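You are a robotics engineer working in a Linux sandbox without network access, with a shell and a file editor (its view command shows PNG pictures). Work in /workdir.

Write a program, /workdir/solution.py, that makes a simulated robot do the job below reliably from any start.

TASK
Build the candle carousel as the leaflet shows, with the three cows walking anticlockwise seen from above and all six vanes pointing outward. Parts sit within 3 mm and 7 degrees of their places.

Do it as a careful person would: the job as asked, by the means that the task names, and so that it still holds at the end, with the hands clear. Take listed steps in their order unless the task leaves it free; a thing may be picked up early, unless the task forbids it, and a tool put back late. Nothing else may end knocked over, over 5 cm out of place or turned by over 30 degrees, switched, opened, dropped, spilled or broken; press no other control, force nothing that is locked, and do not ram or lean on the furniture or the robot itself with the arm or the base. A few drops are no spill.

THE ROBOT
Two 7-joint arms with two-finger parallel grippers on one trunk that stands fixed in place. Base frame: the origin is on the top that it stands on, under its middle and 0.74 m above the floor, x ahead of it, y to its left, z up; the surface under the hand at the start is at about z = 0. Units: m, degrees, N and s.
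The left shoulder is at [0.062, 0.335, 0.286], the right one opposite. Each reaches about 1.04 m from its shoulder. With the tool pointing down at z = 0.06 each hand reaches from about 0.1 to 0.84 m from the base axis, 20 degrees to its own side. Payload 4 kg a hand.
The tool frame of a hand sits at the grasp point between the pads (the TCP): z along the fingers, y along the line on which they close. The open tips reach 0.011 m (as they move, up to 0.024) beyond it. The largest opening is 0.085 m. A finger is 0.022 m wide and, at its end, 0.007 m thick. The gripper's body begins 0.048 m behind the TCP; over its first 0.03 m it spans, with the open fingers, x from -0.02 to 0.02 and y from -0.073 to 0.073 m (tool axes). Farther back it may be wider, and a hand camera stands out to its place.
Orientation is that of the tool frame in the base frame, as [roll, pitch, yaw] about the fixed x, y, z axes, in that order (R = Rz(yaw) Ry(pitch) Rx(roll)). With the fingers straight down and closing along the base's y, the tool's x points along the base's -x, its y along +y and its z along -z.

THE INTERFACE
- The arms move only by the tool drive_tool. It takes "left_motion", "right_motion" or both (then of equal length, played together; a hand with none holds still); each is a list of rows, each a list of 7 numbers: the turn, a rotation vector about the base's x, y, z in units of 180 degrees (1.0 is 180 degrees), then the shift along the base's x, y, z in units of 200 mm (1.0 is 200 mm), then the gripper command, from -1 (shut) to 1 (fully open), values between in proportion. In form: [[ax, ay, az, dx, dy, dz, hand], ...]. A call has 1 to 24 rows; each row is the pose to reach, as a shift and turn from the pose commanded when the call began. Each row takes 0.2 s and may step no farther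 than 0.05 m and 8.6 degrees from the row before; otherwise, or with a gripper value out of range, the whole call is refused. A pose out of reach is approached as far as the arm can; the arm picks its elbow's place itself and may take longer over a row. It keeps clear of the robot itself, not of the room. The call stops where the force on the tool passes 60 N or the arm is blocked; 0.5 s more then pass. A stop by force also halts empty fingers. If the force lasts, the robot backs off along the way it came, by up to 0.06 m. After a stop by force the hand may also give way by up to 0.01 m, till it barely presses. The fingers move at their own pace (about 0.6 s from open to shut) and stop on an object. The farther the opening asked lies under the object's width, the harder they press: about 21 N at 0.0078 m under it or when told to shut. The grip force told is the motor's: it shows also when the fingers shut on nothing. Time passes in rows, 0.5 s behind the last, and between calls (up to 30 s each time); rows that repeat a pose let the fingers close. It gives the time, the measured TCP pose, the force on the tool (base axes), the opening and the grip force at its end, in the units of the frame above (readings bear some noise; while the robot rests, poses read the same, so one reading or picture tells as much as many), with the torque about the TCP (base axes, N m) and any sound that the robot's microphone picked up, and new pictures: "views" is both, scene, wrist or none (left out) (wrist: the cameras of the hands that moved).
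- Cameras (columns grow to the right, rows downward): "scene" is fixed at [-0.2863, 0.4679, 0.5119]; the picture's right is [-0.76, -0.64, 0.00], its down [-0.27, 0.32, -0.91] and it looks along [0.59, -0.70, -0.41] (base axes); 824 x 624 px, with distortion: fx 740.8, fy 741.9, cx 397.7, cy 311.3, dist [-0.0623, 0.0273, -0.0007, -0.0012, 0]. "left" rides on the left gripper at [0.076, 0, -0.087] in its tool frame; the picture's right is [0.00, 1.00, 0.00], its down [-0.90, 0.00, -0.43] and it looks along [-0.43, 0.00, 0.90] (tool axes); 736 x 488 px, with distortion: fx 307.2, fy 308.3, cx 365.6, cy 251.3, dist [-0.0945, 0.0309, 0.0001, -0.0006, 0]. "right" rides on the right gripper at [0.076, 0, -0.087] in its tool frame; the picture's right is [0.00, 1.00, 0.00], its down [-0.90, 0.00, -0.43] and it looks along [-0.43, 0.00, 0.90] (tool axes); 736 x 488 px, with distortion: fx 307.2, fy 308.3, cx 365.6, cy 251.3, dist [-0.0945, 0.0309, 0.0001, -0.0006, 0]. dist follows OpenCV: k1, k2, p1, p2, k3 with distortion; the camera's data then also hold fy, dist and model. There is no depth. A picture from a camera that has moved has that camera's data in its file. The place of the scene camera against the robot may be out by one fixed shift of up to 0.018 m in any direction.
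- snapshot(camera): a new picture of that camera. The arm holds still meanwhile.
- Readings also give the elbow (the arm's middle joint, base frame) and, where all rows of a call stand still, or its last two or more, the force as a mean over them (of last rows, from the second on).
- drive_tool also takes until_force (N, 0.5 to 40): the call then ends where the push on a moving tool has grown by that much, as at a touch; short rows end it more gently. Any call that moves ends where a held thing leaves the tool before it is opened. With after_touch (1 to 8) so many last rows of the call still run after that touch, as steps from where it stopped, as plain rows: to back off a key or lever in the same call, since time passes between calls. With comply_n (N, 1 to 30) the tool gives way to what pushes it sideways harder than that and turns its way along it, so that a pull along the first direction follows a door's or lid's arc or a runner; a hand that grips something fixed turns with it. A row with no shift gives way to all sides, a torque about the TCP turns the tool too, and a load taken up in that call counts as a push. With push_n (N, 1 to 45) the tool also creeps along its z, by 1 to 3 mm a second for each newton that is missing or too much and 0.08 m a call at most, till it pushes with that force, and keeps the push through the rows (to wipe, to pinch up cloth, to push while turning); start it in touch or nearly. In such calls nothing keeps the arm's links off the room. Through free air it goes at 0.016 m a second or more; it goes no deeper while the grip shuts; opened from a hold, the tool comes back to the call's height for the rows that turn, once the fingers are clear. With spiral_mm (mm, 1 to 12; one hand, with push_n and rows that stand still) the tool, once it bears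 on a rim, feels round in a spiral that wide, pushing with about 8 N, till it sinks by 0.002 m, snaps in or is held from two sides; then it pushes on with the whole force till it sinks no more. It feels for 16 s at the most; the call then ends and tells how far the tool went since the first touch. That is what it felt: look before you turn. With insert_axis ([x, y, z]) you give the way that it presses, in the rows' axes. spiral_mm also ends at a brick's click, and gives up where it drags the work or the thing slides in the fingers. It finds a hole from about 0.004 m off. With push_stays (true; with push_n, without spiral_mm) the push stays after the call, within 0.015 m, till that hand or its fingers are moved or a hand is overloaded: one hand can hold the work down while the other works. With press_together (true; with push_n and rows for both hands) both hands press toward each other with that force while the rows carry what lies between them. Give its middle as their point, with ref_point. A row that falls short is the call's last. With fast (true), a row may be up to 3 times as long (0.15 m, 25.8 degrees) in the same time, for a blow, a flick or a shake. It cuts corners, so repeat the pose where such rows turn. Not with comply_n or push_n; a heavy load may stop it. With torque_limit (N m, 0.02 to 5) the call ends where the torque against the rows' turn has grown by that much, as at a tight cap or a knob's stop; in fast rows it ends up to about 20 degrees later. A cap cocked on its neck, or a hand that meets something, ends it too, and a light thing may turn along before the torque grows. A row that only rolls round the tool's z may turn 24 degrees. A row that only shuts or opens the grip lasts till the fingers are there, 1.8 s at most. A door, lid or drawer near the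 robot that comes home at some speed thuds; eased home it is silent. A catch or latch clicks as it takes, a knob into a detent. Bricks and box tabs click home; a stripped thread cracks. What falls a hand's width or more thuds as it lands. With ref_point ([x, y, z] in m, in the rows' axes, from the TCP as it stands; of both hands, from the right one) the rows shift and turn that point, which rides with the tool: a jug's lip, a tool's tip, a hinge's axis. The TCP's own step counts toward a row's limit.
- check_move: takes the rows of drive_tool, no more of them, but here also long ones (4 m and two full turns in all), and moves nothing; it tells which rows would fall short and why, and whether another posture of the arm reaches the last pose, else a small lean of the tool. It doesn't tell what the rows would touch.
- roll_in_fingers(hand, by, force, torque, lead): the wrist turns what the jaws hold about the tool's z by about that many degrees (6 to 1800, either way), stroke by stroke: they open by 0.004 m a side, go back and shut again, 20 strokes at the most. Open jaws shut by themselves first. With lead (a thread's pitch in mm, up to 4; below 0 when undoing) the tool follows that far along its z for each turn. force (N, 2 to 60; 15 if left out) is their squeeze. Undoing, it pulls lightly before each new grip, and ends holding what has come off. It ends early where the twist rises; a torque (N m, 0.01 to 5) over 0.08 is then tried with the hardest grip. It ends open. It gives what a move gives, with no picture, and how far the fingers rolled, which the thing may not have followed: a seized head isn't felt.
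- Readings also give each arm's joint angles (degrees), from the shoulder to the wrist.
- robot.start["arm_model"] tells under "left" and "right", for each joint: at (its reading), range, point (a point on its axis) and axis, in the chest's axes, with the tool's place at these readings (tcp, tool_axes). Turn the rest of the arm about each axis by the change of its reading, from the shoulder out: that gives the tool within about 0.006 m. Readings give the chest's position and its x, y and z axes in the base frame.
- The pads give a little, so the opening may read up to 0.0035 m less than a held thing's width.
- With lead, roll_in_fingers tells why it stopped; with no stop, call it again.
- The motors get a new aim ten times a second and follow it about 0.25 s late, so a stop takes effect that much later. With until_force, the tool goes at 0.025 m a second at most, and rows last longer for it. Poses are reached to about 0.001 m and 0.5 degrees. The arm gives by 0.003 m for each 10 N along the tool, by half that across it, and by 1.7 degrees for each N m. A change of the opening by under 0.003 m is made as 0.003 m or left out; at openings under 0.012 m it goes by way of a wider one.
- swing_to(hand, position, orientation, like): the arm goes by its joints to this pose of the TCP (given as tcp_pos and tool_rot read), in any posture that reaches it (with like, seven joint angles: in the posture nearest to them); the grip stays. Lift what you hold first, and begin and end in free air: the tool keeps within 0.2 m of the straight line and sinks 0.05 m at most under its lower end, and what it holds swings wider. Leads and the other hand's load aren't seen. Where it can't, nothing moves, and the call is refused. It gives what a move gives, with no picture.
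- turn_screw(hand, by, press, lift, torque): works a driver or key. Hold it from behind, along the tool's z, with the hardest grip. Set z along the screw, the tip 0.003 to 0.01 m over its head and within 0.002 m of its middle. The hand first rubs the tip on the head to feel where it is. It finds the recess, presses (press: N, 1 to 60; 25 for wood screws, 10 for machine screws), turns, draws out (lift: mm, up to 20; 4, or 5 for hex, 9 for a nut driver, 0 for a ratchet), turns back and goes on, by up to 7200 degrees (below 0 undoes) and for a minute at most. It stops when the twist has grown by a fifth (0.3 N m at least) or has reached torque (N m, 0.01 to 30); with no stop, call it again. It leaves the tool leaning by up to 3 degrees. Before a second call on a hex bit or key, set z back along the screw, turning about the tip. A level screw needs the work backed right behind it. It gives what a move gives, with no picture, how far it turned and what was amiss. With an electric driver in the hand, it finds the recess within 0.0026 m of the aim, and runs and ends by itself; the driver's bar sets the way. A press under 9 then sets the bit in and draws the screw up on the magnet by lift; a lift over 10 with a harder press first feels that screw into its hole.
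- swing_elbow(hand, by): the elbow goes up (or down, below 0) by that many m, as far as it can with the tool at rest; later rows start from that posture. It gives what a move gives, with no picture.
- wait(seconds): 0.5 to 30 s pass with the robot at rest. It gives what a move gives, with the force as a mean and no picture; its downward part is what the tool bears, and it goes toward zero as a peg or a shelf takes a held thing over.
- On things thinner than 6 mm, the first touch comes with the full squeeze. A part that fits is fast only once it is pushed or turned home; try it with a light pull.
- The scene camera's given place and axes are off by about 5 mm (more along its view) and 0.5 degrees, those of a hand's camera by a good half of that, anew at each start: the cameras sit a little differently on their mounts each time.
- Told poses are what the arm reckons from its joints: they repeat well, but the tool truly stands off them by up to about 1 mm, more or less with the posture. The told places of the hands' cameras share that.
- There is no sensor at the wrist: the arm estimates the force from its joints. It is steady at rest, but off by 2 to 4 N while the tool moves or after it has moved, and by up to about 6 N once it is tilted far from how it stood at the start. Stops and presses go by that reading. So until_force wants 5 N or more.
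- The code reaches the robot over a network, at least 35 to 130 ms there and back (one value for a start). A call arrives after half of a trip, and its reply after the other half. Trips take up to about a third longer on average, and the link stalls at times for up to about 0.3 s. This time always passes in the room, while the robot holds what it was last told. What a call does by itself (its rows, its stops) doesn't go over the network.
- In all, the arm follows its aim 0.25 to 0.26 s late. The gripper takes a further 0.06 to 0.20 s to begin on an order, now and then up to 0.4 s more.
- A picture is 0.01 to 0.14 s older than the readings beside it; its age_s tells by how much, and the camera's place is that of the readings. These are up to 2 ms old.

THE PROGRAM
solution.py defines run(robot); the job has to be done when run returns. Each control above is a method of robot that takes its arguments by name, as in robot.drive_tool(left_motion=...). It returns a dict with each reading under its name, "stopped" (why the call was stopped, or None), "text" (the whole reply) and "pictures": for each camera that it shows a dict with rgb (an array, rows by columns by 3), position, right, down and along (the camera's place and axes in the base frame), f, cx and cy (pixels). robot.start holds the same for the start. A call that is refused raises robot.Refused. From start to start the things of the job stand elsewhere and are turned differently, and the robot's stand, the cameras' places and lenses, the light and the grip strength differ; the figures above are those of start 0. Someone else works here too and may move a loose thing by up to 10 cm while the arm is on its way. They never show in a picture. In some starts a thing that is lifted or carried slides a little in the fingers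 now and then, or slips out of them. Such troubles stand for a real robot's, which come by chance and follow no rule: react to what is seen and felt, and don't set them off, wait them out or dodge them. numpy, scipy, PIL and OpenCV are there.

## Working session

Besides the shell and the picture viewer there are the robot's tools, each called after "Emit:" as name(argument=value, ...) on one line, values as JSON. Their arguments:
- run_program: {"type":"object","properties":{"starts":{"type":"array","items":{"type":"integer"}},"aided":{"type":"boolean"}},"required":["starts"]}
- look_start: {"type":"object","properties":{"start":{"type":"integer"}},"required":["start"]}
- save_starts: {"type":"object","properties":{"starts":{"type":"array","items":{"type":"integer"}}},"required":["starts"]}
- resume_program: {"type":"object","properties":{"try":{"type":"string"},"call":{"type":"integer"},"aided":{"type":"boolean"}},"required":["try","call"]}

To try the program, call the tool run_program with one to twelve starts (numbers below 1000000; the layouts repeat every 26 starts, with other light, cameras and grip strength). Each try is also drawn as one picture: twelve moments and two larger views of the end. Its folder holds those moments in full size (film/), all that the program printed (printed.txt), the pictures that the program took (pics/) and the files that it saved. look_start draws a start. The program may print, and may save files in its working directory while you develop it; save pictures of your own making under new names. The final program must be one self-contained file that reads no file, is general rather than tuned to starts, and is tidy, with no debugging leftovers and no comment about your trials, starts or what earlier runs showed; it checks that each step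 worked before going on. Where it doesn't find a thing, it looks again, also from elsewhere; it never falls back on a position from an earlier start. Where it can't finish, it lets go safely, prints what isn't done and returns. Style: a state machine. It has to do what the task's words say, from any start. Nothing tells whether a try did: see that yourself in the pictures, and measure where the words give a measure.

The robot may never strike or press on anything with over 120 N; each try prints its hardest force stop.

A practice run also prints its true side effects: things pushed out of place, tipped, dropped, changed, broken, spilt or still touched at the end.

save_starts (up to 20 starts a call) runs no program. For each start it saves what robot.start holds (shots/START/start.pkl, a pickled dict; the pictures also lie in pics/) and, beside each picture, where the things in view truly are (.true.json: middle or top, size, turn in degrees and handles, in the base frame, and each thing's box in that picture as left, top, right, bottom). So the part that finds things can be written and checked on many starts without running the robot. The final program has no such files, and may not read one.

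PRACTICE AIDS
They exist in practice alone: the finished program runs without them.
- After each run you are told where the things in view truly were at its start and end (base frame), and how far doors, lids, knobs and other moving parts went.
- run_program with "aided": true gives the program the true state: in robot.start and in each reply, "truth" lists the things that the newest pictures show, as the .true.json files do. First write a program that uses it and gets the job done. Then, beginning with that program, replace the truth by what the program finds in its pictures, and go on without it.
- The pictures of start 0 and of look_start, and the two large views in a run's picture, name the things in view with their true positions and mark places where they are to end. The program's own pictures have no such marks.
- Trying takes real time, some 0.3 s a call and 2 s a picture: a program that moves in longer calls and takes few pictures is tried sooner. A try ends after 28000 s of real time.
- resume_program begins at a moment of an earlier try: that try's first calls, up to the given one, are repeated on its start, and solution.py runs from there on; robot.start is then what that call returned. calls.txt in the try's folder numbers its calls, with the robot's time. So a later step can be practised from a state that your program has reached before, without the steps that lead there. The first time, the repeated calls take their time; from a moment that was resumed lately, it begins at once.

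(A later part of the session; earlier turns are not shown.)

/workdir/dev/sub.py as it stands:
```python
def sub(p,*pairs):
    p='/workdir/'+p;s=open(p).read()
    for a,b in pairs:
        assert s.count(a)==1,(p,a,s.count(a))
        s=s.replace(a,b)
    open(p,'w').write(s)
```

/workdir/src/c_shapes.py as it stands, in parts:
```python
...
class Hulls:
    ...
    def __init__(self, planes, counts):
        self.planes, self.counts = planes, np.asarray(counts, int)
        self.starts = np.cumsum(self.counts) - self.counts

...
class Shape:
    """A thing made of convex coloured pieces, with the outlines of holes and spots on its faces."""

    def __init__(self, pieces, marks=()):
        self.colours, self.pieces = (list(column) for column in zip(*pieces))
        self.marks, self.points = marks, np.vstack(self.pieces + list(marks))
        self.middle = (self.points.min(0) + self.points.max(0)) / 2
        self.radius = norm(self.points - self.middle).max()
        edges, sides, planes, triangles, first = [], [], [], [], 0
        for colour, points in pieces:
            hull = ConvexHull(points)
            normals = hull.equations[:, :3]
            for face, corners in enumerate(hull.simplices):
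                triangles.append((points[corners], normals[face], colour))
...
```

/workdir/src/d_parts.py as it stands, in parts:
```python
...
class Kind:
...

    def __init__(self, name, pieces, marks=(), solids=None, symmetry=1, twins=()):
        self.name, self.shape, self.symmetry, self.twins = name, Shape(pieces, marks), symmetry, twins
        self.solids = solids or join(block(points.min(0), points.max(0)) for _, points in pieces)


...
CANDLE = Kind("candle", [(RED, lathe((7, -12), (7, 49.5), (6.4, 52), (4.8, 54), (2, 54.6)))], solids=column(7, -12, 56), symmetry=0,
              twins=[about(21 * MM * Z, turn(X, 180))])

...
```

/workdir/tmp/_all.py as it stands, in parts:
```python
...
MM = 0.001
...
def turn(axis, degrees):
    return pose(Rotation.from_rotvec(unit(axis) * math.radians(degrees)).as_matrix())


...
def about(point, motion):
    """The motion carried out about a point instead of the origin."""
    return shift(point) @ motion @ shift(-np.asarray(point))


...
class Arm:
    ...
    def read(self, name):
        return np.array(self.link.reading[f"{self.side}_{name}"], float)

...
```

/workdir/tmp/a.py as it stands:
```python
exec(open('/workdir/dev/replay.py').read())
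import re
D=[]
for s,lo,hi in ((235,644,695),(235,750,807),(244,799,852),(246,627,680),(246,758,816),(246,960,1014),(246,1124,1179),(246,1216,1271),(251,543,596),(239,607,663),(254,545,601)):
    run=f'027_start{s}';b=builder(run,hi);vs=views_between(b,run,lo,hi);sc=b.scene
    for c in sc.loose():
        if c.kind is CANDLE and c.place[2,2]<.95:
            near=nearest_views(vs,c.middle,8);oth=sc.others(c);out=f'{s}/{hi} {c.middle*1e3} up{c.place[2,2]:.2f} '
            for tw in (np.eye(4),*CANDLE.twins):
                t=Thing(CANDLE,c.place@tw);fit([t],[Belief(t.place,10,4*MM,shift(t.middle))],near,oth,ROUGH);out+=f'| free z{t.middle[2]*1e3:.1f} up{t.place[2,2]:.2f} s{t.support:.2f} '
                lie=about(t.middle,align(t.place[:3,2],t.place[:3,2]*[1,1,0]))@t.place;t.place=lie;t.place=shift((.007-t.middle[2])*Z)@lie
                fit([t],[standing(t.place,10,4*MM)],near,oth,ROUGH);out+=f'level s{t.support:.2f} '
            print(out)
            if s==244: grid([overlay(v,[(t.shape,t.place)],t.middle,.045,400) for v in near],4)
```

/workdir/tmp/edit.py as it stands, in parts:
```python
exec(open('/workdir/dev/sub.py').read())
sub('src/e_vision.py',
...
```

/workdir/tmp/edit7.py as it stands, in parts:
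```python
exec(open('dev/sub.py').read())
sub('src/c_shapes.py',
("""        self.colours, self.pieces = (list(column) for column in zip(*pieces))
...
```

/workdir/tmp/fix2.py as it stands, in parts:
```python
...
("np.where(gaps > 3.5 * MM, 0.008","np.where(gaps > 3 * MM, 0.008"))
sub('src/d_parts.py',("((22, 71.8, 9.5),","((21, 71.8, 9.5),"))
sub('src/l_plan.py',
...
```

```bash
cd /workdir && cat src/m_build.py
```

```text
# ------------------------------------------------------------------ the job, as a state machine

MOST_TROUBLES, MOST_PICKS, MOST_IDLE_SURVEYS = 40, 70, 8
UNSEEN = block((0, -1, 0), (0.6, 1, 0.18))
UNSEEN_LEAFLETS = block((0, -1, 0), (0.1, 1, 0.33)).at(shift(0.45 * X) @ turn(Y, 35))
# Where the cameras stand to see the whole work top: x, y, the heading they look toward, and their lean from straight down.
OUTLOOKS = {"left": [(0.31, 0.2, 15, 15), (0.3, 0, 10, 15), (0.33, 0.04, 90, 20), (0.2, 0.06, 90, 20), (0.29, 0.18, 180, 24), (0.3, 0.03, 180, 25)],
            "right": [(0.3, -0.31, 15, 15), (0.28, -0.12, -15, 15), (0.33, -0.2, -90, 25), (0.21, -0.18, -90, 20), (0.28, -0.08, 180, 24),
                      (0.3, -0.28, 180, 24)]}
ENTERED = 3.5 * MM
PECKS = [0 * X] * 2 + [radius * MM * level(degrees + 60 * radius) for radius in (0.7, 1.3) for degrees in (0, 180, 90, 270)]


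class Builder:
    """Each state does one step, checks it and returns the next state."""

    def __init__(self, robot):
        self.link, self.scene = Link(robot), Scene()
        self.hands = left, right = [Hand(self.link, side, self.scene) for side in ("left", "right")]
        left.other, right.other = right, left
        self.planner, self.random = Planner(self.scene, self.hands), np.random.default_rng(0)
        self.plan, self.to_build, self.surveyed = None, True, False
        self.troubles = self.picks = self.passes = self.setbacks = self.idle_surveys = 0

    @property
    def holder(self):
        return next((hand for hand in self.hands if hand.part), None)

    def run(self, state):
        while state:
            try:
                state = state()
            except Trouble as trouble:
                print(f"Setback: {trouble}.")
                self.troubles += 1
                state = self.recover if self.troubles < MOST_TROUBLES else self.give_up

    # ---- states

    def survey(self):
        """Look over the whole work top, from other places after every setback."""
        scene = self.scene
        if scene.things:
            self.park_both()
        views = self.look_around(OUTLOOKS)
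        if not scene.things:
            scene.find_room(views)
        back, middle = scene.of(LEAFLET)[0].place[:2, 3]
        views += self.look_around({"right": [(back - 0.05, scene.wall + 0.12, 180, 5), (back - 0.12, scene.wall + 0.14, 90, 0)],
                                   "left": [(back - 0.05, 0.2, 180, 5), (back - 0.04, middle, 180, 5)]})
        scene.take_stock(views)
        self.surveyed, self.idle_surveys = True, self.idle_surveys + 1
        if scene.missing() and self.troubles < 2:
            raise Trouble(f"a {scene.missing()[0].name} was not found")
        return self.choose

    def choose(self):
        if not self.scene.open_seats():
            return self.finish if self.surveyed else self.survey
        if self.picks >= MOST_PICKS or self.idle_surveys > MOST_IDLE_SURVEYS:
            return self.give_up
        self.plan = self.planner.next_move()
        if not self.plan:
            self.planner.tried.clear()
            raise Trouble(f"no {self.scene.open_seats()[0].kind.name} can be reached")
        self.picks, self.passes, self.setbacks, self.idle_surveys, self.surveyed = self.picks + 1, 0, 0, 0, False
        return self.drag if isinstance(self.plan, Drag) else self.pick

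    def drag(self):
        """Draw a part out of a tight place."""
        _, hand, part, tool, posture, way, pressed = self.plan
        middle = part.middle
        if self.approach(hand, posture, 0, part, inverse(part.place) @ tool):
            tool, press = shift((part.middle - middle) * [1, 1, pressed]) @ tool, {}
            self.planner.dragged.append(tool)
            hand.reach(tool @ shift(-STAND_OFF * Z))
            hand.reach(shift(4 * MM * Z) @ tool)
            if pressed:
                press["push_n"] = max(6 - float(hand.read("wrist_force") @ tool[:3, 2]), 1)
            hand.lower((12 if pressed else 4) * MM, 1.1 * MM)
            hand.slide(shift(way) @ hand.aim, 0.004, until_force=12, **press)
            hand.aim = hand.tool
            part.place = shift(way * norm((hand.tool - tool)[:2, 3]) / norm(way)) @ part.place
            hand.back_off()
            self.sight(hand, part, 20, 6 * MM)
        return self.choose

    def pick(self):
        _, hand, part, grasp, posture, self.to_build = self.plan
        if not self.approach(hand, posture, grasp.openings[0], part, grasp.tools[0]):
            return self.choose
        if not np.isfinite(grasp.strain(part.place, self.scene.solids(part).grown(-MM), 80)[0]):
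            return self.choose
        tool = part.place @ grasp.tools[0]
        self.planner.tried.append(tool)
        hand.reach(tool @ shift(-STAND_OFF * Z))
        hand.reach(tool)
        hand.shut(grasp)
        hand.hold(part, grasp)
        hand.leave(Z, 0.03)
        return self.examine

    def examine(self):
        """See how the part sits in the fingers, and choose what to do with it."""
        hand = self.holder
        self.measure(hand.part, [hand])
        if self.to_build and self.setbacks < 3:
            self.plan = self.planner.fitting(hand, hand.part, hand.grasp, True)
            if self.plan:
                return self.carry
            self.plan = self.planner.passing(hand) if self.passes < 4 else None
            if self.plan:
                return self.pass_on
        return self.lay_down

    def pass_on(self):
        """Give the part to the other hand, which takes it in a better way."""
        giver, (_, grasp, giving, taking) = self.holder, self.plan
        taker, part = giver.other, giver.part
        self.passes += 1
        if giver.route(giving, giver.surroundings()) is None:
            taker.park()
        giver.go(giving)
        taker.bring(taking, grasp.openings[0])
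        self.check_hold([giver, taker])
        taker.reach(part.place @ grasp.tools[0] @ shift(-0.03 * Z))
        self.check_hold([taker, giver])
        taker.reach(part.place @ grasp.tools[0])
        taker.shut(grasp)
        taker.hold(part, grasp)
        giver.let_go()
        giver.back_off()
        return self.examine

    def carry(self):
        """Bring the part over its seat, and the other hand's camera beside it."""
        hand, (_, seat, same, grasp, posture) = self.holder, self.plan
        hand.grasp = grasp
        hand.make_room()
        hand.go(posture)
        hand.other.set_fingers(0.02)
        hand.other.go(self.planner.lookout(hand, seat))
        self.check_hold([hand, hand.other], seat)
        if not np.isfinite(hand.grasp.strain(self.scene.goal(seat) @ same, self.scene.solids(hand.part).grown(-MM))[0]):
            raise Trouble(f"the {hand.part.kind.name} cannot be built in as it is held")
        hand.reach(shift(2 * HOVER * Z) @ self.scene.mouths(seat)[0] @ same @ hand.grasp.tools[0])
        return self.insert

    def insert(self):
        hand, seat = self.holder, self.plan.seat
        for gate in range(len(self.scene.mouths(seat))):
            if not any(self.enter(gate, aside) for aside in PECKS):
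                raise Trouble(f"the {hand.part.kind.name} does not go in")
        return self.square_up if seat.kind in (COW, VANE) else self.release

    def square_up(self):
        """Turn the platter or the hub back to how the leaflet shows it, by the part that has just gone in."""
        hand, rotor = self.holder, self.scene.parent(self.plan.seat)
        while abs(self.scene.spun(rotor)) > 2:
            before, back = rotor.place, about(rotor.place[:3, 3], turn(Z, -np.clip(self.scene.spun(rotor), -5, 5)))
            standing_still = self.scene.others(hand.part, rotor, *self.scene.riders(rotor))
            beside = join([hand.other.solids().grown(4 * MM)] + [thing.solids() for thing in standing_still])
            if (clearance(hand_solids(hand.grasp.openings[0]), back @ hand.aim, beside)[0] < MM
                    or hand.follow(hand.joints, [back @ hand.aim], hand.surroundings()) is None):
                break
            hand.reach(back @ hand.aim, MM)
            rotor.place = back @ before
            self.scene.carry_along(rotor, before)
        return self.release

    def release(self):
        hand, seat = self.holder, self.plan.seat
        part = hand.part
        hand.let_go()
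        hand.back_off()
        self.measure(part, [hand, hand.other], seat)
        if not self.scene.sits(part, seat):
            raise Trouble(f"the {part.kind.name} does not sit in its place")
        self.scene.built[seat] = part
        if part.kind is PLATTER and self.scene.of(STAND)[0].support < 0.6:  # the platter has hidden its stand till now
            self.scene.things.remove(self.scene.of(STAND)[0])
            return self.survey
        return self.choose

    def lay_down(self):
        hand = self.holder
        part, self.plan = hand.part, self.planner.resting(hand)
        if not self.plan:
            raise Trouble(f"there is no room for the {part.kind.name}")
        hand.make_room()
        hand.go(self.plan.posture)
        with contextlib.suppress(Trouble):
            self.measure(part, [hand])
        if not hand.slide(shift(6 * MM * Z) @ self.plan.place @ hand.grasp.tools[0], 0.005, until_force=6):
            hand.lower(12 * MM, 1.1 * MM)
        hand.let_go()
        hand.back_off()
        if self.setbacks:
            return self.survey
        self.sight(hand, part, 10, 3 * MM)
        return self.choose

    def recover(self):
        """Get both hands clear, then go on with the part that is still held or look at everything afresh."""
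        self.setbacks += 1
        for hand in sorted(self.hands, key=lambda hand: hand is self.holder):
            hand.aim = hand.tool
            if hand.part:
                hand.grip_again()
            if hand.part and self.setbacks > 5:
                hand.put_down()
            if not hand.part and hand.opening == 0:
                hand.set_fingers(hand.width + 0.01)
            if clearance(hand.hand(), hand.tool, hand.surroundings())[0] < 0.012:
                hand.leave(Z if hand.part or self.setbacks % 2 == 0 else -hand.tool[:3, 2], 0.03)
        if self.holder:
            return self.examine if self.setbacks < 4 else self.lay_down
        return self.survey

    def finish(self):
        self.park_both()
        print("The carousel is built.")

    def give_up(self):
        for hand in self.hands:
            with contextlib.suppress(Trouble):
                hand.aim = hand.tool
                if hand.part:
                    hand.put_down()
                hand.set_fingers(hand.width + 0.01)
                hand.back_off()
                hand.park()
        missing = collections.Counter(seat.kind.name for seat in itertools.chain(*STEPS) if seat not in self.scene.built)
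        print("Not built in:", ", ".join(f"{count} x {name}" for name, count in missing.items()) or "nothing, but the last check failed")

    # ---- what the states share

    def park_both(self):
        self.hands[1].make_room()
        self.hands[1].park()

    def look_around(self, outlooks):
        views, unseen = [], UNSEEN if self.scene.things else UNSEEN + UNSEEN_LEAFLETS
        for side, spots in outlooks.items():
            hand = next(hand for hand in self.hands if hand.side == side)
            hand.other.park(unseen)
            spots = spots + self.random.uniform(-1, 1, (len(spots), 4)) * [0.03, 0.03, 20, 4] * min(self.troubles, 1)
            tools = [shift((x, y, 0.35)) @ frame(-Z, -level(toward)) @ turn(Y, -lean) @ turn(Z, 90) @ inverse(CAMERA) for x, y, toward, lean in spots]
            world = hand.surroundings() + unseen
            tools = [tool for tool in tools if clearance(hand_solids(OPEN), tool, world)[0] > 0.005]
            while tools:
                options = [(costs[0] + 0.3 * np.abs(q[0] - hand.joints).max(), k, q[0])
                           for k, (q, costs) in enumerate(hand.postures(tool, world) for tool in tools) if len(q)]
                found = cheapest(options, len(options), lambda option: hand.route(option[2], world))
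                if not found:
                    break
                del tools[found[1]]
                hand.bring(found[2], OPEN, unseen)
                views.append(hand.look())
        return views

    def approach(self, hand, posture, opening, part, tool):
        """Bring a hand over a part and tell whether that lies as the plan had it."""
        hand.make_room()
        hand.bring(posture, opening)
        before = part.place
        self.sight(hand, part, 3, 1.5 * MM)
        distance, angle = difference(before @ tool, part.place @ tool)
        return distance < 5 * MM and angle < 10

    def sight(self, hand, part, degrees, metres):
        """Find a part that lies near its believed place, and make sure that it is not the other way round or on another face."""
        views, others, best = [hand.look()], self.scene.others(part), None

        def better(place, margin):
            found = Thing(part.kind, place)
            track([found], [Belief(place, degrees, metres, shift(found.middle))], views, others)
            return found if merit(found) > merit(best) + margin else best

        for twin in (np.eye(4), *part.kind.twins):
            best = better((best or part).place @ twin, 0.15)
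        if part.kind in (COW, VANE) and best.support < 0.7:
            rolled = recognise(part.kind, anyhow(part.kind, part.middle, 0.01), views, others, 6000)
            best = better(rolled.place, 0.1) if rolled else best
        if best.support < 0.5 or best.cover < -0.1:
            self.scene.things.remove(part)
            raise Trouble(f"the {part.kind.name} is not where it was expected")
        part.place = best.place

    def measure(self, part, hands, seat=None, afresh=True):
        """Fit a part, and what it is to go onto, to the pictures of these hands. Unless it is done afresh,
        nothing has touched them since the last time."""
        scene, views = self.scene, [hand.look() for hand in hands]
        carriers = [scene.parent(seat), *(scene.of(PLATTER) if seat.kind is CROSSBAR else [])] if seat else []
        things = [part, *carriers]
        trial = self.fitted(things, views, scene.others(*things), afresh)
        if seat and carriers[-1].kind is not BASE:
            trial = self.second_opinion(things, trial, views, afresh)
        if min(found.support for found in trial) < 0.45:
            raise Trouble(f"the {part.kind.name} cannot be made out")
        for thing, found in zip(things, trial):
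            before, thing.place, thing.support, thing.cover = thing.place, found.place, found.support, found.cover
            scene.carry_along(thing, before, *carriers)
        if self.holder:
            self.holder.hold(part, self.holder.grasp)

    def fitted(self, things, views, others, afresh):
        """Copies of a part and its carriers as the views show them; a held part that fits badly is sought farther off."""
        holder, (part, *carriers), options = self.holder, things, []
        play = {COW: (1, 1, 5), VANE: (1, 1, 5), HUB: (0.3, 0.3, 0.2)}.get(part.kind, (1, 1, 0.2))
        for doubt in (1, 4) if afresh else (0.25, 1, 4):
            trial = [Thing(thing.kind, thing.place) for thing in things]
            beliefs = [holder.belief(doubt * (1 + afresh * self.setbacks)) if holder else Belief(part.place, 4, 1.5 * MM)]
            beliefs += [Belief(thing.place, (0.2, 0.2, 1) if thing.kind is BASE else play, min(doubt, 1) * MM) for thing in carriers]
            if doubt < 1:
                fit(trial, beliefs, views, others, ROUGH[1:], views[1:])
            else:
                track(trial, beliefs, views, others, views[1:])
            options.append((min(thing.support for thing in trial) - 0.02 * doubt, trial))
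            if options[-1][0] > 0.58 or not holder:
                break
        return max(options, key=lambda option: option[0])[1]

    def second_opinion(self, things, trial, views, afresh):
        """The platter or the hub, which is the last of these things, may be too hidden by its cows or vanes to be found by itself.
        If it fits badly or strays from its seat, it is sought together with them."""
        *rest, rotor = things
        whole, others = self.scene.laden(rotor), self.scene.others(*things, *self.scene.riders(rotor, (COW, VANE)))
        seated = whole.place

        def trust(found):
            return found[-1].support - 0.1 * max(difference(found[-1].place, seated)[0] / MM - 2, 0)

        if trust(trial) > 0.8:
            return trial
        track([whole], [Belief(seated, (3, 3, 8), MM)], views, others + trial[:-1], views[1:])
        return max(trial, self.fitted([*rest, whole], views, others, afresh), key=trust)

    def check_hold(self, hands, seat=None):
        """Measure the held part. If it has shifted far in the fingers, the plan for it no longer stands."""
        hand, before = self.holder, self.holder.grasp.tools[0]
        self.measure(hand.part, hands, seat)
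        distance, angle = difference(before, hand.grasp.tools[0])
        if distance > 12 * MM or angle > 15:
            raise Trouble(f"the {hand.part.kind.name} has shifted in the fingers")

    def line_up(self, gate, aside):
        """Steer the held part to just over a mouth. Each move scatters a little, so the aim is the mean of what the looks ask for."""
        hand, (_, seat, same, _, _), looks = self.holder, self.plan, 0
        for attempt in range(6):
            self.measure(hand.part, [hand, hand.other], seat, not attempt)
            wanted, place = shift(HOVER * Z + aside) @ self.scene.mouths(seat)[gate], hand.part.place @ inverse(same)
            miss = apply(wanted, seat.corners) - apply(place, seat.corners)
            off = norm(miss[:, :2]).max()
            if attempt and off < (0.3 + 0.05 * attempt) * MM and abs(miss[0, 2]) < 2 * MM and difference(wanted, place)[1] < 1.2 or attempt == 5:
                return
            looks = looks + 1 if off < MM and abs(miss[0, 2]) < 2 * MM else 1
            hand.hop(between(hand.aim, wanted @ inverse(place) @ hand.aim, 1 / looks))

    def enter(self, gate, aside):
        """One attempt to lower the held part into a mouth; if it stops on the rim or well short of home, it is lifted again."""
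        hand, (_, seat, same, _, _) = self.holder, self.plan
        self.line_up(gate, aside)
        mouths, start = self.scene.mouths(seat), hand.aim

        def depth():
            return mouths[gate][2, 3] - (hand.part.place @ inverse(same))[2, 3]

        hand.lower(ENTERED + MM - depth(), 1.1 * MM)
        if depth() >= ENTERED:
            if gate < len(mouths) - 1:
                return True
            hand.lower(seat.depth + 4 * MM - depth(), 1.8 * MM)
            if depth() < seat.depth - 2 * MM:
                hand.lower(seat.depth + 3 * MM - depth(), 3.2 * MM)
            if depth() > seat.depth - 4.5 * MM:
                hand.slide(shift(MM * Z) @ hand.aim)
                return True
        hand.slide(start, 3 * MM)
        return False


def run(robot):
    builder = Builder(robot)
    builder.run(builder.survey)
```

```bash
cd /workdir && cat src/l_plan.py
```

```text
# ------------------------------------------------------------------ choosing grasps, postures and places

PASS_COST = 2.0
HOVER, RAKE_GAP = 4 * MM, 5 * MM
TABLE_MIDDLE = np.array([0.28, 0, 0])
Pick = collections.namedtuple("Pick", "cost hand part grasp posture to_build")
Drag = collections.namedtuple("Drag", "cost hand part tool posture way pressed")
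Fitting = collections.namedtuple("Fitting", "cost seat same grasp posture")
Meeting = collections.namedtuple("Meeting", "cost grasp giving taking")
Resting = collections.namedtuple("Resting", "cost place posture")


def cheapest(options, count=1, usable=bool):
    """The cheapest usable one of the first so many options that are not None, or else of the next so many."""
    options, found = filter(None, options), None
    for _ in range(3):
        found = found or next(filter(usable, sorted(itertools.islice(options, count), key=lambda option: option[0])[:4]), None)
    return found


def posture_for(hand, poses, world):
    """The cost of the best posture at the first pose from which straight moves reach the others, and that posture."""
    for q, cost in itertools.islice(zip(*hand.postures(poses[0], world)), 5):
        if hand.follow(q, poses[1:], world) is not None:
            return 0.3 * cost, q
    return None


def repeats(tools, earlier):
    """For each pose of the tool, how many of the earlier ones were much the same."""
    return sum((norm(tools[:, :3, 3] - tool[:3, 3]) < 0.015) & (np.abs(tools[:, :3, 1] @ tool[:3, 1]) > 0.9)
               & (tools[:, :3, 2] @ tool[:3, 2] > 0.9) for tool in earlier)


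class Planner:
    def __init__(self, scene, hands):
        self.scene, self.hands = scene, hands
        self.tried, self.dragged, self.watched, self.takers_for = [], [], [], {}

    def room_for(self, hand, *without):
        """The world of one hand while the other is parked."""
        return self.scene.solids(*without) + hand.other.solids(hand.other.parked(), hand_solids(OPEN), 0.01)

    def next_move(self):
        """What brings the job on: clearing the site and what the carousel would hem in, then fetching a part that is due."""
        scene, kind = self.scene, self.scene.open_seats()[0].kind
        scene.level_round_parts()
        on_site, due = scene.on_site(), [part for part in scene.loose() if part.kind is kind]
        if not due:
            raise Trouble(f"no {kind.name} was found")
        if len(on_site) > 1 or on_site and on_site[0] not in due:
            return self.fetch(on_site, False)
        return self.fetch([part for part in scene.loose() if part not in due and self.hemmed_in(part)], False) or self.fetch(on_site or due, True)

    def hemmed_in(self, part):
        """Whether a part lies so near the base that it will be hard to get at when its turn comes."""
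        if norm(part.middle - self.scene.of(BASE)[0].middle) > 0.18:
            return False
        fixed = self.scene.solids(*self.scene.loose())
        now, later = (self.pick_costs(part, world).min() for world in (fixed, fixed + self.scene.carousel(part.kind)))
        return later > 1.9 and (later > now + 0.5 or np.isinf(now))

    def fetch(self, parts, to_build):
        """The pick that gets hold of one of these parts, or else the pick or drag that helps to free one."""
        scene, centre = self.scene, self.scene.of(BASE)[0].middle
        covering = [other for part in parts for other in scene.lying_on(part)]
        free = sorted((part for part in parts if not scene.lying_on(part)),
                      key=lambda part: self.pick_costs(part, scene.solids(part)).min() + 10 * norm(part.middle - centre))
        hindering = (other for part in parts for other in self.hindering(part, to_build))
        return (cheapest((self.pick(part, to_build) for part in free), 2)
                or cheapest(self.pick(part, False) for part in itertools.chain(covering, hindering, parts))
                or cheapest(map(self.drag, covering + parts)))

    def hindering(self, part, to_build):
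        """The loose neighbours of a part without which it could be picked up."""
        things = self.scene.things
        near = [other for other in self.scene.loose() if other is not part and clearance(part.kind.solids, part.place, other.solids(), 0.1)[0] < 0.08]
        for other in sorted(near, key=lambda other: norm(other.middle - part.middle)):
            self.scene.things = [thing for thing in things if thing is not other]
            freed = self.pick(part, to_build)
            self.scene.things = things
            if freed:
                yield other

    def goals(self, part):
        return [(seat, same) for seat in self.scene.open_seats() if seat.kind is part.kind for same in same_places(part.kind)]

    def fitting_costs(self, part, grasps):
        """For each goal and grasp, what speaks against building the part in so."""
        goals, world = self.goals(part), self.scene.solids(part)
        costs = np.full((len(goals), len(grasps)), np.inf)
        for row, (seat, same) in zip(costs, goals):
            row[grasps.final] = grasps[grasps.final].building(part.kind, self.scene.goal(seat) @ same, world)
        return costs

    def takers(self, part):
        """Grasps worth passing the part to, and for each hand what it costs to build it in by way of each."""
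        key = part.kind, len(self.scene.built)
        if key not in self.takers_for:
            grasps, world = grasps_of(part.kind), self.scene.solids(part)
            final = grasps[grasps.final]
            costs = final.costs + np.min([final.building(part.kind, self.scene.goal(seat), world) for seat in self.scene.open_seats()], 0)
            last = final[final.best(costs, 3, 60)]
            takers = last + grasps[grasps.best(grasps.costs, 1)]
            rests = np.full((2, len(takers)), np.inf)
            for side, i in itertools.product(range(2), range(len(last))):
                fitting = self.fitting(self.hands[side], part, last[i])
                rests[side, i] = fitting.cost if fitting else np.inf
            steps = takers.passing(takers) + takers.costs + PASS_COST
            for _ in range(2):
                rests = np.minimum(rests, (steps + rests[::-1, None]).min(2))
            self.takers_for[key] = takers, rests + takers.costs + PASS_COST
        return self.takers_for[key]

    def pick_costs(self, part, world):
        """What speaks against each grasp. One that has been tried at this very place is shunned, and after two tries ruled out."""
        grasps = grasps_of(part.kind)
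        tries = repeats(part.place @ grasps.tools, self.tried)
        return grasps.costs + grasps.strain(part.place, world) + np.where(tries < 2, 4 * tries, np.inf)

    def pick(self, part, to_build):
        """The best way to pick up a part, with a view to building it in or only to moving it aside."""
        costs = self.pick_costs(part, self.scene.solids(part))
        chosen = grasps_of(part.kind).best(costs, 4, 160)
        grasps, costs = grasps_of(part.kind)[chosen], costs[chosen]

        def option(hand, i, rest, direct):
            tool, world = part.place @ grasps.tools[i], self.room_for(hand, part)
            entry = way_out(tool, -tool[:3, 2], hand_solids(grasps.openings[i]), self.scene.solids(), STAND_OFF)
            found = posture_for(hand, [entry, tool, shift(0.06 * Z) @ tool], world)
            if found and direct:
                fitting = self.fitting(hand, part, grasps[i])
                found, rest = fitting and found, fitting and fitting.cost
            return found and Pick(costs[i] + found[0] + rest, hand, part, grasps[i], found[1], to_build)

        def best(rests, direct=False):
            order = sorted(np.argwhere(np.isfinite(rests)), key=lambda pair: costs[pair[1]] + rests[pair[0], pair[1]])
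            return cheapest((option(self.hands[side], i, rests[side, i], direct) for side, i in order), 10,
                            lambda pick: pick.hand.route(pick.posture, self.room_for(pick.hand), pick.grasp.openings[0]))

        if not to_build or not len(grasps):
            return best(np.zeros((2, len(grasps))))
        plan = best(np.tile(self.fitting_costs(part, grasps).min(0), (2, 1)), True)
        if plan and plan.cost < costs[0] + PASS_COST + 2:
            return plan
        takers, rests = self.takers(part)
        return cheapest([plan, best((grasps.passing(takers) + rests[::-1, None]).min(2) + 0.5)], 2)

    def ways_out(self, part):
        """The best few free ways to slide a part, each with what it will then cost to pick it up, also if it lags and strays."""
        start, beside = part.place, join([self.scene.room()] + [thing.solids() for thing in self.scene.others(part)])
        touch = min(clearance(part.kind.solids, start, beside)[0], 2 * MM) - 1.5 * MM
        ways = [length * level(degrees) for degrees in range(0, 360, 20) for length in (0.025, 0.05, 0.09)]
        ways = [way for way in ways if clearance(part.kind.solids, [shift(k / 8 * way) @ start for k in range(1, 9)], beside).min() > touch]

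        def remoteness(spot):
            return 10 * norm(spot - TABLE_MIDDLE) + 50 * sum(max(0.22 - norm((spot - hand.kin.shoulder)[:2]), 0) for hand in self.hands)

        def rough(way):
            there = Thing(part.kind, shift(way) @ start)
            return (min(self.pick_costs(there, TABLE + beside).min(), 8) - 30 * clearance(part.kind.solids, there.place, beside, 0.04)[0]
                    + remoteness(there.middle))

        def pick_cost(way):
            part.place = shift(way) @ start
            pick = self.pick(part, False)
            part.place = start
            return min(pick.cost, 10) if pick else 10

        def close(way):
            ends = [way] + [0.75 * apply(turn(Z, degrees), way) for degrees in (-20, 20)]
            return np.mean([pick_cost(end) for end in ends]) + 20 * norm(way) + remoteness(part.middle + way), way

        return sorted(map(close, sorted(ways, key=rough)[:16]), key=lambda way: way[0])[:5]

    def drag(self, part):
        """How to draw a part that cannot be gripped to where it can, with the shut fingers behind it or else pressed on it."""
        scene, pads, world = self.scene, hand_solids(0), self.scene.solids(part)
        leans = [(0, 0)] + list(itertools.product((18, 32), range(0, 360, 45)))
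        tips = np.array([turn(level(about_axis), lean) @ turn(Z, heading) @ turn(X, 180) @ shift(-tip_reach(0) * Z)
                         for lean, about_axis in leans for heading in range(0, 360, 30)])

        def closing_in(tools, direction, solids, gap):
            for _ in range(8):
                tools[:, :3, 3] += np.outer(clearance(pads, tools, solids, 0.05) - gap, direction)
            return tools

        body, underside = apply(part.place, part.shape.pieces[0].mean(0)), clearance(part.kind.solids, part.place, TABLE, 1)[0]
        on_top = closing_in(shift(body + 0.03 * Z) @ tips, -Z, part.solids(), 0)
        low = closing_in(shift((body + part.middle) / 2) @ tips, -Z, TABLE, max(underside, 0) + 3 * MM)

        def options(gain, way, tools, pressed):
            coming = [clearance(pads, tools @ shift(-step * Z), world if pressed else scene.solids(), 0.012) for step in (0, 0.01, 0.025, STAND_OFF)]
            gaps = np.min(coming + [clearance(pads, shift(share * way) @ tools, world, 0.012) for share in (0.25, 0.5, 0.75, 1)], 0)
            off_middle = norm((tools[:, :3, 3] + tip_reach(0) * tools[:, :3, 2] - part.middle)[:, :2])
            costs = (gain + 0.004 / np.maximum(gaps, MM) + (np.arccos(-tools[:, 2, 2].clip(-1, 1)) / 0.5) ** 2
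                     + (4 if pressed else 40 * off_middle) + 4 * repeats(tools, self.dragged))
            return [(cost, way, tool, hand, pressed) for cost, tool in zip(costs[gaps > 2 * MM], tools[gaps > 2 * MM]) for hand in self.hands]

        def option(cost, way, tool, hand, pressed):
            entry = way_out(tool, -tool[:3, 2], pads, scene.solids(), STAND_OFF)
            found = posture_for(hand, [entry, tool, shift(way) @ tool, shift(way + 0.04 * Z) @ tool], self.room_for(hand, part))
            return found and Drag(cost + found[0], hand, part, tool, found[1], way, pressed)

        order = []
        for gain, way in self.ways_out(part):
            behind = closing_in(shift(-0.07 * unit(way)) @ low, unit(way), part.solids(), RAKE_GAP)
            behind = behind[clearance(pads, shift(2.5 * RAKE_GAP * unit(way)) @ behind, part.solids()) < 0]
            order += options(gain, way, on_top, True) + options(gain, way + RAKE_GAP * unit(way), behind, False)
        order.sort(key=lambda each: each[0])
        return cheapest(itertools.starmap(option, order), 8, lambda drag: drag.hand.route(drag.posture, self.room_for(drag.hand), 0))

    def fitting(self, hand, part, grasp, now=False):
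        """The best seat for a part that is held so, and the posture over it; for now, with a free way there."""
        narrow = Grasps(grasp.tools, grasp.widths, np.minimum(grasp.widths + 4 * MM, OPEN), grasp.costs, grasp.final)
        grasps = grasp + narrow
        goals, costs, world = self.goals(part), self.fitting_costs(part, grasps) + [0, 0.3], self.room_for(hand, part)
        loaded = hand_solids(grasp.widths[0]) + part.kind.solids.at(inverse(grasp.tools[0]))

        def option(k, i):
            seat, same = goals[k]
            tool = self.scene.goal(seat) @ same @ grasp.tools[0]
            entry = way_out(self.scene.mouths(seat)[0] @ same @ grasp.tools[0], Z, loaded, world, 0.02)
            found = posture_for(hand, [entry, tool, tool @ shift(-STAND_OFF * Z)], world)
            return found and Fitting(costs[k, i] + found[0], seat, same, grasps[i], found[1])

        best = costs.min(1)
        return cheapest((option(k, costs[k].argmin()) for k in np.argsort(best)[:np.isfinite(best).sum()]), 6,
                        lambda fitting: not now or hand.route(fitting.posture, world))

    def passing(self, giver):
        """The best way to pass on the part in a hand."""
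        takers, rests = self.takers(giver.part)
        costs = giver.grasp.passing(takers)[0] + rests[self.hands.index(giver.other)]
        return cheapest((self.meeting(giver, takers[i], costs[i]) for i in takers.best(costs, 1, 16)), 3)

    def meeting(self, giver, grasp, cost):
        """Where the hands can meet, low over the work top and with each arm on its own side."""
        taker, world = giver.other, self.scene.solids(giver.part)
        give, take = giver.grasp.tools[0], grasp.tools[0]
        apart = give[:3, 2] - take[:3, 2]
        upward = -give[:3, 2] - take[:3, 2] + 0.05 * give[:3, 0]
        own = frame(upward, apart, (give[:3, 3] + take[:3, 3]) / 2)
        spots = np.array(list(itertools.product((0.24, 0.32), (-0.1, 0.02, 0.1, 0.18), (0.09, 0.13, 0.18, 0.24, 0.3),
                                                (-35, 0, 35), (-40, -20, 0, 20, 40), (-20, 0, 20))))
        side = 90 if taker.side == "left" else -90
        places = np.array([upright(spot[:3], side + spot[3]) @ turn(X, spot[4]) @ turn(Y, spot[5]) for spot in spots]) @ inverse(own)
        stand_off = take @ shift(-1.6 * STAND_OFF * Z)
        both = join([giver.hand().at(give), giver.hand().at(give @ shift(-STAND_OFF * Z)),
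                     hand_solids(grasp.openings[0]).at(take), hand_solids(grasp.openings[0]).at(stand_off)])
        over_base = norm(spots[:, :2] - self.scene.of(BASE)[0].place[:2, 3]) < 0.12
        wishes = 5 * spots[:, 2] + np.abs(spots[:, 3:]) @ [0.004, 0.005, 0.006] + over_base + np.abs(spots[:, 1] - 0.05)
        wishes[clearance(both, places, world, 0.03) < 0.025] = np.inf

        def option(k):
            giving = posture_for(giver, [places[k] @ give, places[k] @ give @ shift(-STAND_OFF * Z)], world + taker.column)
            if giving:
                taking = posture_for(taker, [places[k] @ stand_off, places[k] @ take], world + giver.solids(giving[1], PALM))
                return taking and Meeting(cost + 0.5 * (wishes[k] + giving[0] + taking[0]), grasp, giving[1], taking[1])

        return cheapest(map(option, np.argsort(wishes)[:min(np.isfinite(wishes).sum(), 80)]), 8,
                        lambda meeting: giver.route(meeting.giving, self.room_for(giver, giver.part)))

    def resting(self, hand):
        """A free place on the work top for the part in a hand, which keeps its lie if the hand is over it; a pillar is tipped over."""
        part, scene = hand.part, self.scene
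        loaded, world = hand.hand().at(hand.grasp.tools[0]), self.room_for(hand, part)
        lies = [pose(part.place[:3, :3]) @ shift(-part.shape.middle)]
        if hand.tool[2, 2] > -0.5:
            lies = [align(hand.tool[:3, 2], -Z) @ lies[0]]
        if part.kind is PILLAR and abs(part.place[2, 2]) > 0.5:
            lies = [turn(level(degrees), 65) @ lies[0] for degrees in range(0, 360, 90)]
        lies = [shift((0.1 + MM - clearance(loaded, shift(0.1 * Z) @ lie, TABLE, 1)[0]) * Z) @ lie for lie in lies]
        spots = np.array(list(itertools.product(np.arange(0.12, 0.46, 0.02), np.arange(scene.wall + 0.12, 0.3, 0.02), [0], range(0, 360, 45))))
        places = (np.array([upright(spot[:3], spot[3]) for spot in spots])[:, None] @ np.array(lies)).reshape(-1, 4, 4)
        standing_about = join([scene.room(), hand.column, hand.other.column] + [thing.solids() for thing in scene.others(part)])
        gaps = clearance(part.kind.solids, places, standing_about, 0.05)
        from_site = norm(places[:, :2, 3] - scene.of(BASE)[0].place[:2, 3])
        costs = 60 * (0.05 - gaps) + 30 * np.maximum(0.19 - from_site, 0) + 3 * norm(places[:, :2, 3] - TABLE_MIDDLE[:2])
        costs[gaps < 0.008] = np.inf
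        later = world + scene.carousel()

        def option(k):
            tool, strain = places[k] @ hand.grasp.tools[0], hand.grasp.strain(shift(2 * MM * Z) @ places[k], later, 100)[0]
            found = np.isfinite(strain) and posture_for(hand, [way_out(tool, Z, hand.hand(), world, 0.03), tool, tool @ shift(-STAND_OFF * Z)], world)
            return found and Resting(costs[k] + strain + found[0], places[k], found[1])

        return cheapest(map(option, np.argsort(costs)[:min(np.isfinite(costs).sum(), 400)]), 12, lambda resting: hand.route(resting.posture, world))

    def lookout(self, holder, seat):
        """A posture of the free arm from which its camera sees the held part go into its seat."""
        watcher, part = holder.other, holder.part
        goal = self.scene.goal(seat)
        lift = part.middle[2] - apply(goal, part.shape.middle)[2]
        seated = shift(-lift * Z) @ holder.tool
        things = self.scene.solids(part)
        swept = join([holder.hand().at(holder.tool), holder.hand().at(seated), hand_solids(holder.grasp.openings[0]).at(seated @ shift(-STAND_OFF * Z))])
        world = things + swept + holder.solids()
        hover = shift((seat.depth + HOVER) * Z)
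        centre = goal[:3, 3] + (seat.depth / 2 + HOVER) * Z
        marks = apply(hover @ shift(-lift * Z) @ part.place, part.shape.patches[0][::2])
        weights = 1 / np.maximum(norm(marks - centre), 0.015)
        hiding = Hulls.around(hand_solids(holder.width).at(hover @ seated) + join(thing.solids() for thing in self.scene.others(part)))
        own_sight = unit((apply(hover @ seated, CAMERA[:3, 3]) - centre) * [1, 1, 0])
        tools, wishes = [], []
        earlier = [unit(eye - centre) for watched_seat, eye in self.watched if watched_seat is seat]
        for azimuth, elevation in itertools.product(range(0, 360, 15), (20, 30, 42, 54)):
            way = unit(level(azimuth) + math.tan(math.radians(elevation)) * Z)
            wish = 5 * np.average(hiding.hide(marks, centre + 0.17 * way, 2 * MM), weights=weights)
            wish += 3 * (way @ own_sight) ** 2 + elevation / (12 if part.kind is HUB else 50) + sum(way @ before > 0.9 for before in earlier)
            for distance, aside, roll in itertools.product((0.14, 0.17, 0.21), ((0, -22), (0, 0), (28, -10), (-28, -10)), range(0, 360, 45)):
                camera = frame(-way, np.cross(Z, way), centre + distance * way) @ turn(Z, roll) @ turn(X, aside[1]) @ turn(Y, aside[0])
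                tools.append(camera @ inverse(CAMERA))
                wishes.append(wish + 8 * distance)
        tools = np.array(tools)
        wishes = np.array(wishes) + (np.arccos(-tools[:, 2, 2]) / 1.1) ** 2
        wrists = tools[:, :3, 3] - 0.3 * tools[:, :3, 2]
        own_side = (wrists - centre) @ unit(watcher.kin.shoulder - holder.kin.shoulder)
        wishes += 3 * np.maximum(norm(wrists - watcher.kin.shoulder) - 0.5, 0) + 5 * np.maximum(0.12 - own_side, 0)
        order = np.argsort(wishes)[:3000]
        order = order[clearance(watcher.hand(), tools[order], world, 0.02) > 0.015]

        def option(k):
            found = posture_for(watcher, tools[k:k + 1], world)
            return found and (wishes[k] + found[0], found[1])

        found = cheapest(map(option, order[:600]), 16, lambda found: watcher.route(found[1], watcher.surroundings()))
        if not found:
            return watcher.parked()
        self.watched.append((seat, apply(watcher.kin.tool_at(found[1]), CAMERA[:3, 3])))
        return found[1]
```

```bash
cd /workdir && export OPENBLAS_NUM_THREADS=1 && python3 - <<'E'
exec(open('/workdir/dev/sub.py').read())
sub('src/c_shapes.py',('''    def __init__(self, pieces, marks=()):
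        self.colours, self.pieces = (list(column) for column in zip(*pieces))
        self.marks, self.points = marks, np.vstack(self.pieces + list(marks))''','''    def __init__(self, pieces, marks=(), glossy=False):
        self.colours, self.pieces = (list(column) for column in zip(*pieces))
        self.marks, self.glossy, self.points = marks, glossy, np.vstack(self.pieces + list(marks))'''))
sub('src/d_parts.py',('''symmetry=1, twins=()):
        self.name, self.shape, self.symmetry, self.twins = name, Shape(pieces, marks), symmetry, twins''','''symmetry=1, twins=(), glossy=False):
        self.name, self.shape, self.symmetry, self.twins = name, Shape(pieces, marks, glossy), symmetry, twins'''),
('twins=[about(21 * MM * Z, turn(X, 180))])','twins=[about(21 * MM * Z, turn(X, 180))], glossy=True)'))
E
cat dev/t_fake.py | head -30; cat dev/draw.py; timeout 560 python3 tmp/a.py
```

```text
# plan-only rehearsal with the kinematic robot: vision and contact are stubbed
import os,sys
def setup(s):
    global _log,_calls
    os.makedirs(f'/workdir/tmp/fake/start{s}',exist_ok=True);os.chdir(f'/workdir/tmp/fake/start{s}');os.system('rm -f *.pkl');_log=open('log.txt','w');_calls=open('calls.pkl','wb');_n[0]=0
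os.chdir('/workdir/tmp/fake')
exec(open('/workdir/dev/lib.py').read());exec(open('/workdir/dev/fake.py').read())
STOCK=[pickle.load(open(f'/workdir/tmp/stock{s}.pkl','rb')) for s in range(26)];RESUME=None
exec(open('/workdir/dev/x_dev.py').read());_log=sys.stdout;DEV_TROUBLES=1;MOST_PICKS=26
Hand.look=lambda s:None
Builder.sight=lambda *a:None
Builder.measure=lambda *a:None
Scene.take_stock=lambda *a:None
def shut(s,g): s.set_fingers(0);s.link.robot.w[s.side]=g.widths[0];s.link.reading[s.side+'_gripper_width']=g.widths[0]
Hand.shut=shut
def lower(h,most,firm):
    if not h.part: return h.slide(shift(-.004*Z)@h.aim)
    pl=_B[0].plan;g=_B[0].scene.goal(pl.seat)@pl.same if isinstance(pl,Fitting) else pl.place
    h.slide(shift(-min(most,h.part.place[2,3]-g[2,3]+(.0015 if isinstance(pl,Fitting) else .001))*Z)@h.aim)
Hand.lower=lower
if __name__=='__main__':
  for s in map(int,sys.argv[1:]):
    setup(s);print('==',s,end=' ');t=time.time();_t0=t
    try: run(FakeRobot(s))
    except Exception as e:
        import traceback;traceback.print_exc()
    L=open('log.txt').read();print('    picks',L.count('PICK'),'aside',L.count('ASIDE'),'passes',L.count('PASS_ON'),'lay',L.count('LAY_DOWN'),flush=True)
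exec(open('/workdir/dev/crop.py').read())
_L={}
def mkview(d,side=None,width=.085,lens=None):
    if lens is None:
        k=(round(d['f'],3),round(d['cx'],3),side); lens=_L.setdefault(k,None) or Lens(d); _L[k]=lens
    tool=pic_pose(d)@inverse(CAMERA)
    return View(lens,d,finger_solids(width).grown(.003).at(tool))
def overlay(v,things,c,half,N=480,gamma=.75,edges=True,img=None):
    """crop round c with the visible edge points of things [(shape,pose)]"""
    (u,),(z,)=v.project(np.array([c])); r=half*v.lens.focal/max(z,.03); k=N/2/r
    M=np.array([[k,0,N/2-k*u[0]],[0,k,N/2-k*u[1]]]); im=cv2.warpAffine((v.rgb if img is None else img)[:,:,::-1],M,(N,N),flags=cv2.INTER_CUBIC)
    im=(255*(im/255.)**gamma).astype(np.uint8)
    for i,(s,T) in enumerate(things if edges else []):
        e=Edges(v,s,T,things[:i]+things[i+1:],2,1.5); t,w=e.match(np.zeros(len(e.points)),.6)
        for p,ww in zip(e.pixels,w):
            q=np.rint(8*(M[:,:2]@p+M[:,2])).astype(int); cv2.circle(im,tuple(q.tolist()),8,(0,255,0) if ww>.5 else (255,80,255),-1,cv2.LINE_AA,3)
    return im
def calls(run):
    f=open(f'/workdir/runs/{run}/calls.pkl','rb');o=[]
    while True:
        try:o.append(pickle.load(f))
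        except EOFError:return o
def snap(run,n):
    """view, things, data of a saved snapshot"""
    d=pickle.load(open(f'/workdir/runs/{run}/snap{n:04d}.pkl','rb'));st=d['state'];i=int(d['side']=='right')
    class R: start=dict(load_start(0),**d['reading'])
    b=Builder(R);K={k.name:k for k in list(globals().values()) if isinstance(k,Kind)}
    b.scene.things=[Thing(K[n],T) for n,T in st['things']];h=b.hands[i];h.lens.offset,h.lens.table_tone=st['lens'][i],st['tones'][i]
    b.link.call=lambda *a,**k:{'pictures':{d['side']:d['picture']}}
    return h.look(),b.scene.things,d
def snaps(run): return [int(f[-8:-4]) for f in sorted(glob.glob(f'/workdir/runs/{run}/snap*.pkl'))]
def show(run,ns,half=.06,N=480,cols=4,centre=None,edges=True,later=True):
    ims=[];al=snaps(run)
    for n in ns:
        v,th,d=snap(run,n);held=[h['part'] for h in d['state']['hands'] if h['part'] is not None]
        tool=v.told@inverse(CAMERA);c=centre if centre is not None else th[held[0]].middle if held else min((t.middle for t in th if t.kind in PARTS),key=lambda m:norm(m-apply(tool,.06*Z)))
        img=v.rgb.copy();m=v.range<v.project(c)[1]+.005;img[m]=(img[m]*.75+[0,0,50]).astype('u1')
        im=overlay(v,[(t.shape,t.place) for t in th if norm(t.middle-c)<.13 and t.kind is not LEAFLET],c,half,N,edges=edges,img=img);cv2.putText(im,f"{n} {d['side']}",(5,18),0,.6,(0,255,255),2);ims.append(im)
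    grid(ims,min(cols,len(ims)))
235/695 [ 359.07 -172.81    3.75] up0.04 | free z5.9 up0.01 s0.53 level s0.52 | free z6.0 up-0.03 s0.54 level s0.53 
235/807 [ 358.67 -172.4     4.66] up0.06 | free z7.4 up-0.04 s0.50 level s0.49 | free z5.3 up-0.02 s0.51 level s0.50 
244/852 [ 305.29 -239.53    3.94] up-0.10 | free z8.0 up-0.02 s0.49 level s0.49 | free z7.9 up-0.00 s0.44 level s0.47 
246/680 [168.4   66.14   2.09] up-0.05 | free z4.8 up-0.05 s0.39 level s0.47 | free z2.1 up0.25 s0.37 level s0.42 
246/816 [178.95  91.41   0.7 ] up0.04 | free z6.2 up0.23 s0.36 level s0.46 | free z6.9 up-0.02 s0.50 level s0.48 
246/1014 [204.89  87.28   2.28] up-0.03 | free z7.7 up-0.04 s0.44 level s0.39 | free z9.5 up0.25 s0.43 level s0.32 
246/1179 [235.2   43.83   2.63] up-0.05 | free z9.5 up-0.06 s0.45 level s0.39 | free z8.0 up0.05 s0.39 level s0.35 
246/1271 [241.11  52.53   1.84] up-0.05 | free z6.0 up-0.03 s0.53 level s0.42 | free z9.2 up-0.01 s0.40 level s0.37 
251/596 [ 365.28 -173.62    8.19] up-0.05 | free z8.1 up-0.02 s0.55 level s0.54 | free z8.2 up-0.01 s0.54 level s0.56 
254/601 [345.14 -90.27  42.81] up0.80 | free z43.0 up0.79 s0.68 level s0.00 | free z40.5 up-0.78 s0.67 level s0.19 
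```

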